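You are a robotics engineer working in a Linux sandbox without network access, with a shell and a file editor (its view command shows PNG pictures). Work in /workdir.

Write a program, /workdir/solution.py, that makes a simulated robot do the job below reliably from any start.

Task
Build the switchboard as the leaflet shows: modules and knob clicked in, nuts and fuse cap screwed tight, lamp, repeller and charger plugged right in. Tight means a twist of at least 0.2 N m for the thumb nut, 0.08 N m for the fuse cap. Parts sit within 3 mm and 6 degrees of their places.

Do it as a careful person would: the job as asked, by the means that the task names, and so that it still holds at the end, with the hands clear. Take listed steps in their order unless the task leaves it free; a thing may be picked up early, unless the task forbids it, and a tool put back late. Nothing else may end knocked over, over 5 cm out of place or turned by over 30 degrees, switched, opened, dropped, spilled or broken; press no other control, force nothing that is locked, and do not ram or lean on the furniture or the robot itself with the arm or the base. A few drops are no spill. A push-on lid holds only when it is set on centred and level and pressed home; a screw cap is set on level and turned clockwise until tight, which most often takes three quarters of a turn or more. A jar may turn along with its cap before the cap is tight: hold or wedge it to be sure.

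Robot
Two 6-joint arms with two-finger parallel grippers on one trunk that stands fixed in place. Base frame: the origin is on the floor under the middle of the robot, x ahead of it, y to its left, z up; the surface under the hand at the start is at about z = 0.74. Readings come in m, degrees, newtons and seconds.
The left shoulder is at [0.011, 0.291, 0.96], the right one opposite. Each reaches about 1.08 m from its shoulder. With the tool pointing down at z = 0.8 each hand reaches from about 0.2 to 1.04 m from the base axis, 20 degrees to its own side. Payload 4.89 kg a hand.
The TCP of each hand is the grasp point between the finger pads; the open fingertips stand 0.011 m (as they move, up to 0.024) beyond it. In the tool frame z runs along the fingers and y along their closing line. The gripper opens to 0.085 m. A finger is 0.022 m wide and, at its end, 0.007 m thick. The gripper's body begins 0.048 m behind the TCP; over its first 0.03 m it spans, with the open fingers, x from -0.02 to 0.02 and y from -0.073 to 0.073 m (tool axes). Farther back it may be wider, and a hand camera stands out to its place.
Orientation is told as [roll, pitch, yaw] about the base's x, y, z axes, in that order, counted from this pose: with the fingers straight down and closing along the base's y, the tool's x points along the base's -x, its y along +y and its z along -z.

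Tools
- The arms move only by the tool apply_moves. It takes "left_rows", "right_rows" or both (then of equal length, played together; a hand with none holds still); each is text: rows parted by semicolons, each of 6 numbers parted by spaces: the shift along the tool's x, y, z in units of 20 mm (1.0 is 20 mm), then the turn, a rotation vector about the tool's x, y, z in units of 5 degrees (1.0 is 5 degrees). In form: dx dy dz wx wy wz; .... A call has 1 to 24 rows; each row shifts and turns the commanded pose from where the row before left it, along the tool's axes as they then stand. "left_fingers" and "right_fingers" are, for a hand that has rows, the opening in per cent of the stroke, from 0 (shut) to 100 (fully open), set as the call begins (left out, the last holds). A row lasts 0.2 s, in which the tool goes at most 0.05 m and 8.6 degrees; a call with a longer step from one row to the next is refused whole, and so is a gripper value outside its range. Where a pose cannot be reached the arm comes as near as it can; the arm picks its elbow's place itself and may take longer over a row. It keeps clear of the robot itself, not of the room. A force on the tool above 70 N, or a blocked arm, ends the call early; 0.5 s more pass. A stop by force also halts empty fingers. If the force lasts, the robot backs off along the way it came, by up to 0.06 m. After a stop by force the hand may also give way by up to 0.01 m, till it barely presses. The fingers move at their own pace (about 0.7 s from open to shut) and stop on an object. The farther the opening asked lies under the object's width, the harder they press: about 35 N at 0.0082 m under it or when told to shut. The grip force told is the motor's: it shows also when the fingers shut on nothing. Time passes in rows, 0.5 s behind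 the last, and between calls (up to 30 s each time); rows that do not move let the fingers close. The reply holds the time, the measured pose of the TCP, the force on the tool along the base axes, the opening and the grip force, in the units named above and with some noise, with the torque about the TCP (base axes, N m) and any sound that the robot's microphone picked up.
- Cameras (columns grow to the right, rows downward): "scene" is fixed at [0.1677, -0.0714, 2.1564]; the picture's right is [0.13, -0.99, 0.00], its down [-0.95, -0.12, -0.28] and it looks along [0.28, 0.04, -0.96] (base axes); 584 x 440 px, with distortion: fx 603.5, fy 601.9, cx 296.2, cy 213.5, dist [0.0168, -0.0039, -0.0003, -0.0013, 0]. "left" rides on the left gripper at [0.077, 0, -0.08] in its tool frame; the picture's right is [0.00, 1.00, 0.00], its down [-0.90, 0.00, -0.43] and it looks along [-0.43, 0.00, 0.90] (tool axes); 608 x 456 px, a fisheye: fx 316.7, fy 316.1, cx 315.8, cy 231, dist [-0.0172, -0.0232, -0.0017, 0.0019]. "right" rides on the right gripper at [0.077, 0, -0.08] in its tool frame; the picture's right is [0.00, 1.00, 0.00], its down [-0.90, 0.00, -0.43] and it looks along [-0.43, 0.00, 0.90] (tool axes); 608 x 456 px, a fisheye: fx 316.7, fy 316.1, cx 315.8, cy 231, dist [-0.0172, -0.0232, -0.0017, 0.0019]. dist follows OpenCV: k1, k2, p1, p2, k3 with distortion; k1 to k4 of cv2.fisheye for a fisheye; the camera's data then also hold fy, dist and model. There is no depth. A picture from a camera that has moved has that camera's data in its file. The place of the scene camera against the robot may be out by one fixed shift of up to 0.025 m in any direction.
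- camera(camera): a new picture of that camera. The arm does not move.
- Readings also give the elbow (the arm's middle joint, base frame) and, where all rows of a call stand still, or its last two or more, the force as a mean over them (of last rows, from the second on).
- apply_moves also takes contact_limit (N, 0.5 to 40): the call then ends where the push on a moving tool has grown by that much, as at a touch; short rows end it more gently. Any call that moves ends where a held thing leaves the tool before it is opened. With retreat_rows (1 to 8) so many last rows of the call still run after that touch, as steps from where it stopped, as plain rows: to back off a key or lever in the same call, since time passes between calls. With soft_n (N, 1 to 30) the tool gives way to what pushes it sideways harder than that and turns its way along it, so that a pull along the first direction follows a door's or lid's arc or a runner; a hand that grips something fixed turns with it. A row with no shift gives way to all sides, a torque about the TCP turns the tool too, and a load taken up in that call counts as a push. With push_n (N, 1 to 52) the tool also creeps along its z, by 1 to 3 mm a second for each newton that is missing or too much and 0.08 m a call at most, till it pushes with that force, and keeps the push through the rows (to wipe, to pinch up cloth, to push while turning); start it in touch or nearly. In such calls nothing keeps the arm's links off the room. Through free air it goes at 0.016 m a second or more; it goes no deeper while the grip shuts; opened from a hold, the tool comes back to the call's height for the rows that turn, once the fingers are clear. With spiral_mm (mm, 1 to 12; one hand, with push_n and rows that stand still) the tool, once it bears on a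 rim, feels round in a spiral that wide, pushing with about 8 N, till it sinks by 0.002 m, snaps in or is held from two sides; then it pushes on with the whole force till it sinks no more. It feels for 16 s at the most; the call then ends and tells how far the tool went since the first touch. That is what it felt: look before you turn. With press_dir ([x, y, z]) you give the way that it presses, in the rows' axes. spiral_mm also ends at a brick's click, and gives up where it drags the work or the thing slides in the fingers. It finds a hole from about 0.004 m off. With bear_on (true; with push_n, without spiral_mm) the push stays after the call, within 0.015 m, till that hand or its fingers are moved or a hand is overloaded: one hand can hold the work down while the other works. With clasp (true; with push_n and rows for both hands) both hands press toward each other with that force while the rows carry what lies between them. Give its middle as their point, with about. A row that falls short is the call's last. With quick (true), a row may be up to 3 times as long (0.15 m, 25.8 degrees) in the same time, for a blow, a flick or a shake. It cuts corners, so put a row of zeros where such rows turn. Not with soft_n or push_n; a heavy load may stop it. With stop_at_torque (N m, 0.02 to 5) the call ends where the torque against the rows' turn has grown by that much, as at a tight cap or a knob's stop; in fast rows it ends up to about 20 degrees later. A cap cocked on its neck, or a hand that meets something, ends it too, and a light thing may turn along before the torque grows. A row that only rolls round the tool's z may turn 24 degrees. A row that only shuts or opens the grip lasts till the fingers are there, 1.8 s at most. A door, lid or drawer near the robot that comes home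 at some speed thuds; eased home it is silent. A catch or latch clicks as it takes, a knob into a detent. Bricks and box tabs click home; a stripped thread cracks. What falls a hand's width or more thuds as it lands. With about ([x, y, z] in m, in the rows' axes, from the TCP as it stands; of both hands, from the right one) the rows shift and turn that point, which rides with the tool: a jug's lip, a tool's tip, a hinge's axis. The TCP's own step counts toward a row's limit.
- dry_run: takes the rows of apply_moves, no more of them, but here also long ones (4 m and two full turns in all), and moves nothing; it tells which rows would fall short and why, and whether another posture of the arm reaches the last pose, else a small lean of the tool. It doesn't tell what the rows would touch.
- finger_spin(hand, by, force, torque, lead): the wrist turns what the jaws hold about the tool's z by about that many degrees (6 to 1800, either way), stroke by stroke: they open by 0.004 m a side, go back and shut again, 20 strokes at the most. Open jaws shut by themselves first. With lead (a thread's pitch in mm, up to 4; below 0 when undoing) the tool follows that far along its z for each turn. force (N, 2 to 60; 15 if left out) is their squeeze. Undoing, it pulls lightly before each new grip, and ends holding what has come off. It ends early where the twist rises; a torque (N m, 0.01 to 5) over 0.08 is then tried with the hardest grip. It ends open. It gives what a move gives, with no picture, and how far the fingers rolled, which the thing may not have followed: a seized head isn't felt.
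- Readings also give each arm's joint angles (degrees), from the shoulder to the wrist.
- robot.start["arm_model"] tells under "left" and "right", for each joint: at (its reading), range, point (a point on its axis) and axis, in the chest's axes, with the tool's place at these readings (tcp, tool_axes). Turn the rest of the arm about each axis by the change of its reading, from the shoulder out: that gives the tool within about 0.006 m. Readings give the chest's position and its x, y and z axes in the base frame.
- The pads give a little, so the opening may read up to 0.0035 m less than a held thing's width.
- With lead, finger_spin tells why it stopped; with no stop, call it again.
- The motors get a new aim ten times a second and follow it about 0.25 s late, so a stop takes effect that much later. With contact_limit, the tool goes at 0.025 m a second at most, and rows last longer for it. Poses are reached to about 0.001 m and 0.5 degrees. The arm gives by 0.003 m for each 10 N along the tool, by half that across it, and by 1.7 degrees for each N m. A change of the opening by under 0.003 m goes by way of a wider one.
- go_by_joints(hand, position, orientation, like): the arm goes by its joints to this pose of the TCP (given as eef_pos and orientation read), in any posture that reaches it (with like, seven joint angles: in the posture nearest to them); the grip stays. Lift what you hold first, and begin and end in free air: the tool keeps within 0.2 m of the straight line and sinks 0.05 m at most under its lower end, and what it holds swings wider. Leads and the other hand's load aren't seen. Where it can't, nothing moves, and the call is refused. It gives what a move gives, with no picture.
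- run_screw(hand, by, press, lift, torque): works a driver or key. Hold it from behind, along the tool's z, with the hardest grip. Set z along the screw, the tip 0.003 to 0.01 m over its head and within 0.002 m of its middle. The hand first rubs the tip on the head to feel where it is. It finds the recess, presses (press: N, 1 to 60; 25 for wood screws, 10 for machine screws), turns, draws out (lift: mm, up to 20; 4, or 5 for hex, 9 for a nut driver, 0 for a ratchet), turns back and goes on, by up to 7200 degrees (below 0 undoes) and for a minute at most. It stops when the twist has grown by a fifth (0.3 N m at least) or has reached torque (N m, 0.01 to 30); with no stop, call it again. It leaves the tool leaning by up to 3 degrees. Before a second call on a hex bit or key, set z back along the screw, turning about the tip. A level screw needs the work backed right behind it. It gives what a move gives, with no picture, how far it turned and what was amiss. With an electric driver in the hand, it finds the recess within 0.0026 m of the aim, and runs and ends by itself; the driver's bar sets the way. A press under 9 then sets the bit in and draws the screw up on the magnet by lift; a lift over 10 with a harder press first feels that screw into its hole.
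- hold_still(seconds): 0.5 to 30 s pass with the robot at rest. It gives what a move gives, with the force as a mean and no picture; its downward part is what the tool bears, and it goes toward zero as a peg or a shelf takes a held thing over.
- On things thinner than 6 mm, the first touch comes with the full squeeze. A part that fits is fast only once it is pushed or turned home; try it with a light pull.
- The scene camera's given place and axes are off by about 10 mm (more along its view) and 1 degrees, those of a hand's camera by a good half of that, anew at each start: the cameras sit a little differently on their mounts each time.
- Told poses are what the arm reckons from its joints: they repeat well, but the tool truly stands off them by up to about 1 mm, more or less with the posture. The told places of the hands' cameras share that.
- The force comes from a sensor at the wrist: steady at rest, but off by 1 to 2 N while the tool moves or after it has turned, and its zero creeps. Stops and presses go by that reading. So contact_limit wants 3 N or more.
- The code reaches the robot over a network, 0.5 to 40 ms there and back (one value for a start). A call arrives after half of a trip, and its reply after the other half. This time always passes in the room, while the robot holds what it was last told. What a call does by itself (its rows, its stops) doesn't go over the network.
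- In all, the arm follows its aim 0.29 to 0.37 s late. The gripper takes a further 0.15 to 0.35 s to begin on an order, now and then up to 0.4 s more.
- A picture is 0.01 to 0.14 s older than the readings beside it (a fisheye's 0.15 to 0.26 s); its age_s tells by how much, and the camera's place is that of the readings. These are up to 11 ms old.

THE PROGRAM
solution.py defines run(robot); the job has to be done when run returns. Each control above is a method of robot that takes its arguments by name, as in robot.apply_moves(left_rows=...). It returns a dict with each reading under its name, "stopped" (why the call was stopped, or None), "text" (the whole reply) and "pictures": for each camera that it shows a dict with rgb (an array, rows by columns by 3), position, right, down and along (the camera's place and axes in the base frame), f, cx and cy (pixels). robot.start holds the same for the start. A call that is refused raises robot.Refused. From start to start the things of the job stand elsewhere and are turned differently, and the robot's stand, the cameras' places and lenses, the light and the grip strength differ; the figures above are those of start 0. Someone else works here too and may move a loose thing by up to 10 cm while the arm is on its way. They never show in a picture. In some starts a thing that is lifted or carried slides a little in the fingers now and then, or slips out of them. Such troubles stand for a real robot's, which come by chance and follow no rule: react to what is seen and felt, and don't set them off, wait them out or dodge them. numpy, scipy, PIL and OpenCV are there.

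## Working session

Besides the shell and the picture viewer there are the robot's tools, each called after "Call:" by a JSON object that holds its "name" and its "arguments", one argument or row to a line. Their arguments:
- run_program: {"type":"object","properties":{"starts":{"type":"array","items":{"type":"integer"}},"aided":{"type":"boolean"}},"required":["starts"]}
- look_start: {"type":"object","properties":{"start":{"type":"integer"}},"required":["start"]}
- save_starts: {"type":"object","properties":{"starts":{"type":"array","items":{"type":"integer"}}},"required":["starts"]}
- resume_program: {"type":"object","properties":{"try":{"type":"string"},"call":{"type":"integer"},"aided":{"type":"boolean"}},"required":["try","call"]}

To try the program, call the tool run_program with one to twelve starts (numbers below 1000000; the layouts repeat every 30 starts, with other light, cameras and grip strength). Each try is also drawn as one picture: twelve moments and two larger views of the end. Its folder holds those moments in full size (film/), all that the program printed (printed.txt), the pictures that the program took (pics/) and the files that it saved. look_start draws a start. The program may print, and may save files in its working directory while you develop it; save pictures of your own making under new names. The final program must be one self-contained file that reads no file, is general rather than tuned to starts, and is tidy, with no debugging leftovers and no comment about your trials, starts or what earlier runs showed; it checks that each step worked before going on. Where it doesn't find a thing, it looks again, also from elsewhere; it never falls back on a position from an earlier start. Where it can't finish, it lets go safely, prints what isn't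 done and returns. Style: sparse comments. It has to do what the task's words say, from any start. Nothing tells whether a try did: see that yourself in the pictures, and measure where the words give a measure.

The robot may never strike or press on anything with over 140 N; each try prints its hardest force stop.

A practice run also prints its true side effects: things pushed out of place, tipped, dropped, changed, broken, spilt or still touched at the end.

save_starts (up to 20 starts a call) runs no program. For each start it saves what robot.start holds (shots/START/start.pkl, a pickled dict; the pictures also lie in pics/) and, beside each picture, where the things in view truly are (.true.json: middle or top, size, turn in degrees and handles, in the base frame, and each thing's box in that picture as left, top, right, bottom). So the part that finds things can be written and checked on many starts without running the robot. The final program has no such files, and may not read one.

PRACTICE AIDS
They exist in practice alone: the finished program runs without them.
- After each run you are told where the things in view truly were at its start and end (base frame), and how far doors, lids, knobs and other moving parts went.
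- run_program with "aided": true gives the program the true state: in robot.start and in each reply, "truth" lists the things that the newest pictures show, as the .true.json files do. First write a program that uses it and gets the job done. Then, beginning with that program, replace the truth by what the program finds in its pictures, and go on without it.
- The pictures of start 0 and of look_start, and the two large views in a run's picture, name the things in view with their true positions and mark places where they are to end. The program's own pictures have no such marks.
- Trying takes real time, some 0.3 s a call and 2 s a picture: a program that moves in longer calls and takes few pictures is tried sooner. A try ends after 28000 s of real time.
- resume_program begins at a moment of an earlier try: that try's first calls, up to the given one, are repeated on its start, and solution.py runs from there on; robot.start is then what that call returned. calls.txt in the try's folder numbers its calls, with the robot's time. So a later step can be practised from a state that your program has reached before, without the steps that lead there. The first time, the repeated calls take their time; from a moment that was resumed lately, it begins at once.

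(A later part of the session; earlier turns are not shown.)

```bash
cd /workdir && ls && ls bak && wc -l src/*.py
```

```text
bak
dev
log.txt
pics
runs
shots
solution.py
src
start0
view
src026
src028
src029
src031
src033
src034
src039
src040
  233 src/a_geom.py
  226 src/b_things.py
  272 src/c_vision.py
  323 src/cc_find.py
  174 src/d_arm.py
  253 src/e_plan.py
  200 src/f_look.py
  299 src/g_job.py
 1980 total
```

```bash
cd /workdir && ls -d */ && ls runs 2>/dev/null | tail -30; ls tries 2>/dev/null | tail -20; df -h . | tail -1; free -g
```

```text
bak/
dev/
pics/
runs/
shots/
src/
start0/
view/
038_start0
039_start100
039_start110
039_start77
039_start98
039_start99
040_start120
040_start128
040_start134
040_start135
040_start136
040_start138
040_start140
040_start143
041_start1002
041_start1003
041_start1005
041_start1007
041_start1009
041_start1011
041_start1012
041_start1016
042_start1020
042_start1022
042_start1023
042_start1026
042_start1027
042_start1030
042_start1039
042_start1045
/dev/vda        252G   14G   69G  17% /
               total        used        free      shared  buff/cache   available
Mem:               3           0           3           0           0           3
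Swap:              0           0           0
```

```bash
cd /workdir && cp -r src bak/src042 && cat src/a_geom.py src/b_things.py
```

```text
"""Builds the switchboard of the leaflet with two arms and their hand cameras."""
import collections
import contextlib
import copy
import functools
import itertools
import re

import cv2
import numpy as np
from scipy import ndimage
from scipy.spatial import ConvexHull
from scipy.spatial.transform import Rotation

MM = 1e-3
EX, EY, EZ = np.eye(3)


class Trouble(Exception):
    """A step did not work out."""


# ---------------------------------------------------------------- poses

def pose(R=None, p=(0, 0, 0)):
    T = np.eye(4)
    if R is not None:
        T[:3, :3] = R
    T[:3, 3] = p
    return T


def shift(x=0.0, y=0.0, z=0.0):
    return pose(p=(x, y, z))


def up(T, mm):
    return shift(z=mm * MM) @ T


def rotation(vector):
    return cv2.Rodrigues(np.asarray(vector, float))[0]


def turn(axis, degrees):
    return pose(rotation(np.radians(degrees) * np.asarray(axis, float)))


def rotvec(R):
    return Rotation.from_matrix(R[:3, :3]).as_rotvec()


def inverse(T):
    return pose(T[:3, :3].T, -T[:3, :3].T @ T[:3, 3])


def apply(T, points):
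    return np.asarray(points) @ T[:3, :3].T + T[:3, 3]


def norm(v):
    return np.linalg.norm(v, axis=-1)


def unit(v):
    return v / (norm(v)[..., None] + 1e-12)


def wrap(degrees, period=360):
    return (degrees + period / 2) % period - period / 2


def heading(v):
    return np.degrees(np.arctan2(v[1], v[0]))


def angle(a, b):
    return np.degrees(np.arccos(np.clip(unit(a) @ unit(b), -1, 1)))


def gap(A, B):
    """Distance (m) and angle (degrees) between two poses."""
    return norm(A[:3, 3] - B[:3, 3]), np.degrees(norm(rotvec(inverse(A) @ B)))


def plane(xs, ys, z):
    return np.stack(np.broadcast_arrays(np.asarray(xs)[:, None], ys, z), -1)


def about(point, T):
    return shift(*point) @ T @ shift(*-np.asarray(point))


def blend(A, B, share):
    R = A[:3, :3] @ rotation(share * rotvec(inverse(A) @ B))
    return pose(R, A[:3, 3] + share * (B[:3, 3] - A[:3, 3]))


# ---------------------------------------------------------------- shapes

COLOURS = ('bench', 'wood', 'white', 'cream', 'dark', 'grey', 'red', 'green', 'blue', 'sky',
           'yellow', 'brass', 'orange', 'any')
BENCH, WOOD, WHITE, CREAM, DARK, GREY, RED, GREEN, BLUE, SKY, YELLOW, BRASS, ORANGE, ANY = range(len(COLOURS))
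NOTHING = -1


class Solid:
    """A convex piece of one colour, given by its corners in mm. A faint one has no edges to go by."""

    def __init__(self, corners, colour, crease=40, pitch=1.5, faint=False):
        self.colour, self.faint = colour, faint
        hull = ConvexHull(np.asarray(corners, float) * MM)
        self.corners = hull.points[hull.vertices]
        self.planes = np.unique(hull.equations.round(7) + 0.0, axis=0)
        self.low, self.high = self.corners.min(0), self.corners.max(0)
        self.centre = (self.low + self.high) / 2
        self.radius = norm(self.corners - self.centre).max()
        normals, rows = hull.equations[:, :3], []
        for i, (simplex, neighbours) in enumerate(zip(hull.simplices, hull.neighbors)):
            for k, j in enumerate(neighbours):
                bend = normals[i] @ normals[j]
                if j < i or bend > 0.99999:
                    continue
                a, b = hull.points[np.delete(simplex, k)]
                length = norm(b - a)
                count = max(1, round(length / (pitch * MM)))
                rest = [*(b - a) / length, *normals[i], *normals[j], bend < np.cos(np.radians(crease)), length / count]
                rows += [[*a + (b - a) * (n + 0.5) / count, *rest] for n in range(count)]
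        self.edges = np.array(rows)

    def cast(self, origin, rays):
        """Where rays from one origin enter the solid, and through which face."""
        height = self.planes[:, :3] @ origin + self.planes[:, 3]
        rate = rays @ self.planes[:, :3].T + 1e-15
        t = -height / rate
        entering = np.where(rate < 0, t, -np.inf)
        face = entering.argmax(1)
        near = entering.max(1)
        far = np.where(rate > 0, t, np.inf).min(1)
        return np.where((near < far) & (near > 0), near, np.inf), self.planes[face, :3]

    def distance(self, points):
        return (points @ self.planes[:, :3].T + self.planes[:, 3]).max(-1)


def box(size_x, size_y, z0, z1, colour, x=0.0, y=0.0, **style):
    return Solid(list(itertools.product((x - size_x / 2, x + size_x / 2),
                                        (y - size_y / 2, y + size_y / 2), (z0, z1))), colour, **style)


def lathe(profile, colour, x=0.0, y=0.0, sides=24, **style):
    a = np.arange(sides) * 2 * np.pi / sides
    return Solid([(x + r * c, y + r * s, z) for r, z in profile
                  for c, s in zip(np.cos(a), np.sin(a))], colour, **style)


def rod(diameter, z0, z1, colour, x=0.0, y=0.0):
    return lathe([(diameter / 2, z0), (diameter / 2, z1)], colour, x, y, 32 if diameter > 12 else 16)


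def soft_box(size_x, size_y, z0, z1, radius, colour, **style):
    ball = unit(np.array([v for v in itertools.product((0, 1), repeat=3) if any(v)], float)) * radius
    inner = np.array([size_x, size_y, z1 - z0]) / 2 - radius
    return Solid([(inner + v) * signs + (0, 0, (z0 + z1) / 2) for v in ball
                  for signs in itertools.product((-1, 1), repeat=3)], colour, crease=90, **style)


class Shape:
    def __init__(self, solids):
        self.solids = solids
        self.colours = np.array([s.colour for s in solids] + [NOTHING])
        self.edges = np.concatenate([s.edges for s in solids if not s.faint])
        self.owner = np.concatenate([np.full(len(s.edges), i) for i, s in enumerate(solids) if not s.faint])
        self.corners = np.concatenate([s.corners for s in solids])
        self.centre = (self.corners.min(0) + self.corners.max(0)) / 2
        self.radius = norm(self.corners - self.centre).max()

    def near(self, point, radius):
        """The same shape with only the edges that lie round a point."""
        part = copy.copy(self)
        keep = norm(self.edges[:, :3] - point) < radius
        part.edges, part.owner = self.edges[keep], self.owner[keep]
        return part

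    def cast(self, origin, rays):
        """The depth, the solid's index (-1 for none) and the face normal that each ray meets first."""
        depth = np.full(len(rays), np.inf)
        which = np.full(len(rays), -1)
        normal = np.zeros((len(rays), 3))
        for i, solid in enumerate(self.solids):
            to = solid.centre - origin
            near = np.flatnonzero(to @ to - (rays @ to) ** 2 < solid.radius ** 2)
            if len(near):
                t, n = solid.cast(origin, rays[near])
                first = t < depth[near]
                hit = near[first]
                depth[hit], which[hit], normal[hit] = t[first], i, n[first]
        return depth, which, normal

    def outline(self, eye, spread=0.003):
        """The edge samples seen from eye: their indices, the way across them and the colours beside them."""
        e = self.edges
        sight = eye - e[:, :3]
        front_a = np.einsum('ij,ij->i', sight, e[:, 6:9]) > 0
        front_b = np.einsum('ij,ij->i', sight, e[:, 9:12]) > 0
        index = np.flatnonzero((front_a != front_b) | (front_a & (e[:, 12] > 0)))
        reach = norm(sight[index])
        rays = -sight[index] / reach[:, None]
        across = np.cross(rays, e[index, 3:6])
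        oblique = norm(across) > 0.3
        across = unit(across)
        fan = rays + np.array([0, -spread, spread])[:, None, None] * across
        depth, which, normal = (h.reshape(3, len(index), *h.shape[1:]) for h in self.cast(eye, fan.reshape(-1, 3)))
        depth, colour = np.minimum(depth, 9), self.colours[which]
        spots = eye + depth[..., None] * fan
        step = np.abs(np.einsum('ij,ij->i', spots[1] - spots[2], normal[1])) > 0.6 * MM
        differs = (colour[1] != colour[2]) | (np.einsum('ij,ij->i', normal[1], normal[2]) < 0.7) | step
        clear = (which == self.owner[index]) | (depth > reach - np.array([[0.3], [5], [5]]) * MM)
        keep = oblique & differs & clear.all(0)
        return index[keep], across[keep], colour[1:, keep].T

    def skin(self, pitch):
        points, colours = [], []
        for solid in self.solids:
            counts = np.ceil((solid.high - solid.low) / pitch).astype(int) + 1
            grid = np.stack(np.meshgrid(*map(np.linspace, solid.low, solid.high, counts)), -1).reshape(-1, 3)
            depth = solid.distance(grid)
            points.append(grid[(depth < 1e-6) & (depth > -0.9 * pitch)])
            colours.append(np.full(len(points[-1]), solid.colour))
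        return np.concatenate(points), np.concatenate(colours)

    def distance(self, points):
        return np.min([s.distance(points) for s in self.solids], 0)


# ---------------------------------------------------------------- the things of the job (mm)

BENCH_Z, BENCH_SIZE = 0.74, np.array([0.822, 1.22])  # m
STUD_X, STUD_TOP, RIM = 90, 74, 54
GRID_THICK, COVER_THICK, TRAY_THICK = 5, 6, 8
NECK, FACE = 22, 32.5
PIN_X, PIN_LENGTH = 9.5, 17
SIDES = (-1, 1)


def finger_tip(opening):
    """How far the fingertips stand beyond the TCP."""
    return np.sqrt(57.5 ** 2 - (opening / 2 - 5.7) ** 2) - 33.1


@functools.cache
def gripper(opening):
    g, tip = opening / 2, finger_tip(opening)

    def link(side, *joints):
        return Solid([(sx * half, side * (y + r * np.cos(a)), z + r * np.sin(a)) for half, y, z, r in joints
                      for sx in SIDES for a in np.arange(8) * np.pi / 4], DARK, pitch=8)

    solids = [Solid([(sx * x, s * (g + y), tip - z) for sx in SIDES for y in (0, 7)
                     for x, z in ((8, 0), (10.1, 0.9), (11, 3), (11, 37.5))], DARK, crease=80) for s in SIDES]
    for s in SIDES:
        solids += [box(15, 6.5, tip - 40, tip - 7, DARK, y=s * (g + 10.25)),
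                   link(s, (14, g + 7.5, tip - 44.5, 6.5), (17, 0.75 * g + 9, 0.75 * tip - 53, 6), (20, 13, -77, 6)),
                   link(s, (8, g + 7.5, tip - 44.5, 6), (8, g + 25.5, tip - 51, 5)),
                   link(s, (14, g + 25.5, tip - 51, 5.5), (15, 57 + 0.15 * g, -62 - 0.62 * g, 6))]
    solids += [link(1, (16, -18, -54, 6), (16, 18, -54, 6), (20, -37, -85, 6), (20, 37, -85, 6), (20, 0, -100, 6)),
               lathe([(38, -205), (38, -100)], DARK, sides=12, pitch=20),
               box(27, 36, -120, -83, DARK, x=-43.5, pitch=10),
               Solid([(x, s * 15, z) for x, z in ((62, -95), (88, -82), (100, -104), (37, -126), (37, -115))
                      for s in SIDES], DARK, pitch=10)]
    return Shape(solids)


def surface_box():
    solids = [soft_box(244, 176, 0, 18, 4, WOOD, pitch=4), box(208, 130, 18, 21, CREAM, pitch=4),
              box(90, 14, 18, 18.5, CREAM, y=-76, pitch=4), box(13, 15, 27, 40, DARK, x=-60, y=72.5, pitch=8)]
    for s in SIDES:
        solids += [box(208, 4, 21, RIM, CREAM, y=s * 63, pitch=4), box(4, 122, 21, RIM, CREAM, x=s * 102, pitch=4),
                   rod(18, 21, RIM, CREAM, x=s * STUD_X), rod(5.6, RIM, STUD_TOP, BRASS, x=s * STUD_X)]
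        solids += [box(148, 4, 21, 30, ORANGE, y=s * y, pitch=6) for y in (24, 42)]
    return solids


def frame(z0, z1, inner, outer, length, colour, **style):
    solids = [box(2 * length, 2 * inner, z0, z1, colour, pitch=3, **style)]
    for s in SIDES:
        solids += [box(2 * length, 65 - outer, z0, z1, colour, y=s * (65 + outer) / 2, pitch=3, **style),
                   box(104 - length, 130, z0, z1, colour, x=s * (104 + length) / 2, pitch=3, **style)]
    return solids


def stud_holes(z):
    return [rod(6.7, z, z + 0.05, ANY, x=s * STUD_X) for s in SIDES]


def module_grid():
    walls = [(x, s * 33) for x in (-24, 0, 24) for s in SIDES] + [(-48, -33)]
    solids = stud_holes(GRID_THICK)
    for z0, z1, colour in ((GRID_THICK - 0.1, GRID_THICK, GREY), (0, GRID_THICK - 0.1, ANY)):
        solids += frame(z0, z1, 13.45, 52.6, 71.1, colour, faint=colour == ANY)
        solids += [box(2, 39.2, z0, z1, colour, x, y, pitch=3, faint=colour == ANY) for x, y in walls]
    return solids


def cover_plate():
    return [*frame(0, COVER_THICK, 8.7, 57, 72.4, CREAM), *stud_holes(COVER_THICK),
            box(79, 7.6, COVER_THICK, 21.3, CREAM)]


def module(width, colour, *rest):
    return [box(width - 2, 38, 0, NECK, DARK), box(width, 46, NECK, FACE, colour), *rest]


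def socket(colour):
    return module(47, colour, *(rod(9, FACE, FACE + 0.2, ANY, x=s * PIN_X) for s in SIDES))


def rocker():
    side_view = (0, FACE), (0, 35.2), (17.9, 36.7), (17.9, FACE)
    return [Solid([(sx * 8.75, s * y, z) for sx in SIDES for y, z in side_view], WHITE) for s in SIDES]


def plug(*body):
    return [*body, *(lathe([(1.8, 0), (1.8, 1.5 - PIN_LENGTH), (1, -PIN_LENGTH)], ANY, s * PIN_X, sides=12, crease=80)
                     for s in SIDES)]


def bulb():
    return lathe([(16.1 * np.cos(a), 32 + 23.5 * np.sin(a)) for a in np.radians(np.arange(-31, 90, 14.5))],
                 YELLOW, crease=90)


class Kind:
    """A sort of thing.

    period is the turn about its z after which it is the same (0 if round), and twin a turn after which it
    only looks much the same. block is where the fingers take it: its size in x and y, its foot and its top,
    and the height for the fingertips when it is fitted.
    """

    def __init__(self, name, colour, solids, period=180, block=None, twin=None, leans=(90,)):
        self.name, self.colour, self.shape = name, colour, Shape(solids)
        self.period, self.block, self.twin = period, block, twin
        self.large = self.shape.radius > 0.1
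        self.cell = np.clip(self.shape.radius / 14, 1.5 * MM, 9 * MM)
        self.skin, self.skin_colours = self.shape.skin(0.65 * self.cell)
        lying = [(lean, 0) for lean in leans] + [(180, 0)] + [(90, 90)] * bool(period)
        self.rests = [self.turned(*rest) for rest in [(0, 0)] + lying * (not self.large)]

    def turned(self, lean, side):
        turns = 360 if lean % 180 else max(self.period, 1)
        return np.array([turn(EZ, yaw) @ turn(EX, lean) @ turn(EZ, side) @ shift(*-self.shape.centre)
                         for yaw in range(0, turns, 5 if self.large else 15)])

    def tumbles(self):
        leans = (13, 27, 42) if self.large else (22, 45, 68, 112, 135, 158)
        sides = (0, 45, 90, 135) if self.period else (0,)
        return self.rests + [self.turned(lean, side) for lean in leans for side in sides
                             if self.large or side % 90 == 0 or lean % 45 == 0]

    def alike(self, T):
        return [T @ turn(EZ, yaw) for yaw in range(0, 360, self.period or 30)]


class Thing:
    """seat is its pose on the box once it is fitted."""

    def __init__(self, kind, T):
        self.kind, self.shape, self.pose = kind, kind.shape, T
        self.seat = np.eye(4) if kind is BOX else None

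    @property
    def centre(self):
        return apply(self.pose, self.shape.centre)

    @property
    def foot(self):
        return apply(self.pose, self.shape.corners)[:, 2].min()

    @property
    def tilt(self):
        return angle(self.pose[:3, 2], EZ)

    def square_up(self, beside):
        """Takes out a slight tilt. A round thing gets a level y axis; if it stands, that of the thing beside it."""
        R = self.pose[:3, :3]
        if self.kind is FUSE and R[2, 2] < -0.3:
            R = R * (-1, 1, -1)
        plumb = max(np.r_[R.T, -R.T], key=lambda axis: axis[2])
        if angle(plumb, EZ) < (0.7 if self.kind.large else 5 if self.kind.period else 11):
            R = rotation(np.cross(plumb, EZ)) @ R
        if not self.kind.period:
            y = unit(np.cross(R[:, 2], beside.pose[:3, 0] if abs(R[2, 2]) > 0.999 else EZ))
            R = np.array([np.cross(y, R[:, 2]), y, R[:, 2]]).T
        self.pose = pose(R, self.centre) @ shift(*-self.shape.centre)


def overturned(z):
    return about(z * MM * EZ, turn(EY, 180))


WIDE, NARROW = (47, 46, NECK, FACE, NECK + 2), (23, 46, NECK, FACE, NECK + 2)
BOX = Kind('box', CREAM, surface_box(), 360, twin=turn(EZ, 180))
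GRID = Kind('grid', GREY, module_grid(), 360, twin=turn(EZ, 180))
COVER = Kind('cover', CREAM, cover_plate())
WHITE_SOCKET = Kind('white socket', WHITE, socket(WHITE), 180, WIDE)
RED_SOCKET = Kind('red socket', RED, socket(RED), 180, WIDE)
BLACK_SOCKET = Kind('black socket', DARK, socket(DARK), 180, WIDE)
SWITCH = Kind('switch', WHITE, module(23, WHITE, *rocker()), 180, NARROW)
FUSE_MODULE = Kind('fuse module', WHITE, module(23, WHITE, rod(15.8, FACE, 44, DARK), rod(7.4, 44, 44.05, ANY)),
                   180, NARROW)
PILOT = Kind('pilot light', WHITE, module(23, WHITE, box(14, 26, FACE, 33.6, ORANGE)), 180, NARROW)
DIMMER = Kind('dimmer', WHITE, module(23, WHITE, rod(19.5, FACE, 33.7, BLUE), rod(5.8, 33.7, 46, ANY)), 180, NARROW)
NUT = Kind('thumb nut', BRASS, [rod(24.8, 4.5, 13.7, BRASS), rod(14, 0, 4.5, BRASS), rod(5.5, 13.7, 13.75, ANY),
                                rod(5.5, -0.05, 0, ANY)], 0, (25, 25, 4.5, 13.7, 7), overturned(9.1), (48, 90))
FUSE = Kind('fuse', ANY, [rod(6.3, 0, 25, ANY)], 0, (6.3, 6.3, 0, 25, 16))
KNOB = Kind('knob', BLUE, [rod(20.5, 0, 15.5, BLUE), rod(7, -0.05, 0, ANY)], 0, (20.5, 20.5, 0, 15.5, 4),
            overturned(7.75))
CAP = Kind('fuse cap', DARK, [lathe([(11.2, 0), (11.2, 23.7), (9.9, 25)], DARK, sides=32), rod(17, -0.05, 0, ANY)],
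           0, (22.5, 22.5, 0, 24, 12), overturned(12.5))
LAMP = Kind('lamp', YELLOW, plug(soft_box(40, 34, 0, 20, 4, WHITE), bulb()), 180, (40, 34, 0, 20, 4))
REPELLER = Kind('repeller', GREEN, plug(soft_box(42, 40, 0, 30, 6.5, GREEN), box(32, 20, 29, 31.6, SKY)),
                180, (42, 40, 0, 30, 6))
CHARGER = Kind('charger', DARK, plug(soft_box(38, 25, 0, 44, 4.5, DARK)), 180, (38, 25, 0, 44, 15), overturned(22))
TRAY = Kind('parts tray', WOOD, [
    box(320, 270, 0, 8, WOOD, pitch=5), box(16, 16, 8, 17, WOOD, -120, -115), box(8, 8, 17, 17.1, ANY, -120, -115),
    *(box(14, 33, 8, 24.5, WOOD, 123, y) for y in (-85, 0, 85)),
    *(box(6, 25, 24.5, 24.6, ANY, 123, y) for y in (-85, 0, 85))], 360)
LEAFLET = Kind('leaflet', WHITE, [Solid([(x, s * 210, z) for x, z in ((-75, 0), (-75, 6), (74, 264), (90, 0))
                                         for s in SIDES], WHITE, pitch=6)], 360)
PLUGS = CHARGER, REPELLER, LAMP
CLICKING = WHITE_SOCKET, RED_SOCKET, BLACK_SOCKET, SWITCH, FUSE_MODULE, PILOT, DIMMER, KNOB, *PLUGS

# The leaflet's steps: the part, its seat on the box, how far above that it first touches, and what it sits on.
Step = collections.namedtuple('Step', 'kind x y z entry host')
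MODULE_Z = RIM + GRID_THICK - NECK
STEPS = [
    Step(GRID, 0, 0, RIM, STUD_TOP - RIM, BOX),
    *(Step(kind, x, y, MODULE_Z, NECK, GRID) for kind, x, y in (
        (WHITE_SOCKET, -48, 33), (RED_SOCKET, 48, 33), (BLACK_SOCKET, 48, -33),
        (SWITCH, -12, 33), (SWITCH, 12, 33), (SWITCH, 12, -33),
        (FUSE_MODULE, -60, -33), (PILOT, -36, -33), (DIMMER, -12, -33))),
    Step(COVER, 0, 0, RIM + GRID_THICK, STUD_TOP - RIM - GRID_THICK, BOX),
    *(Step(NUT, s * STUD_X, 0, RIM + GRID_THICK + COVER_THICK, 9, BOX) for s in SIDES),
    Step(FUSE, -60, -33, MODULE_Z + 33, 11, FUSE_MODULE),
    Step(KNOB, -12, -33, MODULE_Z + 34, 12, DIMMER),
    Step(CAP, -60, -33, MODULE_Z + 37.5, 20, FUSE_MODULE),
    *(Step(kind, x, y, MODULE_Z + FACE, PIN_LENGTH, host) for kind, x, y, host in (
        (CHARGER, 48, -33, BLACK_SOCKET), (REPELLER, 48, 33, RED_SOCKET), (LAMP, -48, 33, WHITE_SOCKET))),
]


def seat_of(step):
    return shift(step.x * MM, step.y * MM, step.z * MM)


def on_bench(T):
    return shift(*T[:2, 3], BENCH_Z) @ turn(EZ, heading(T[:3, 0]))
```

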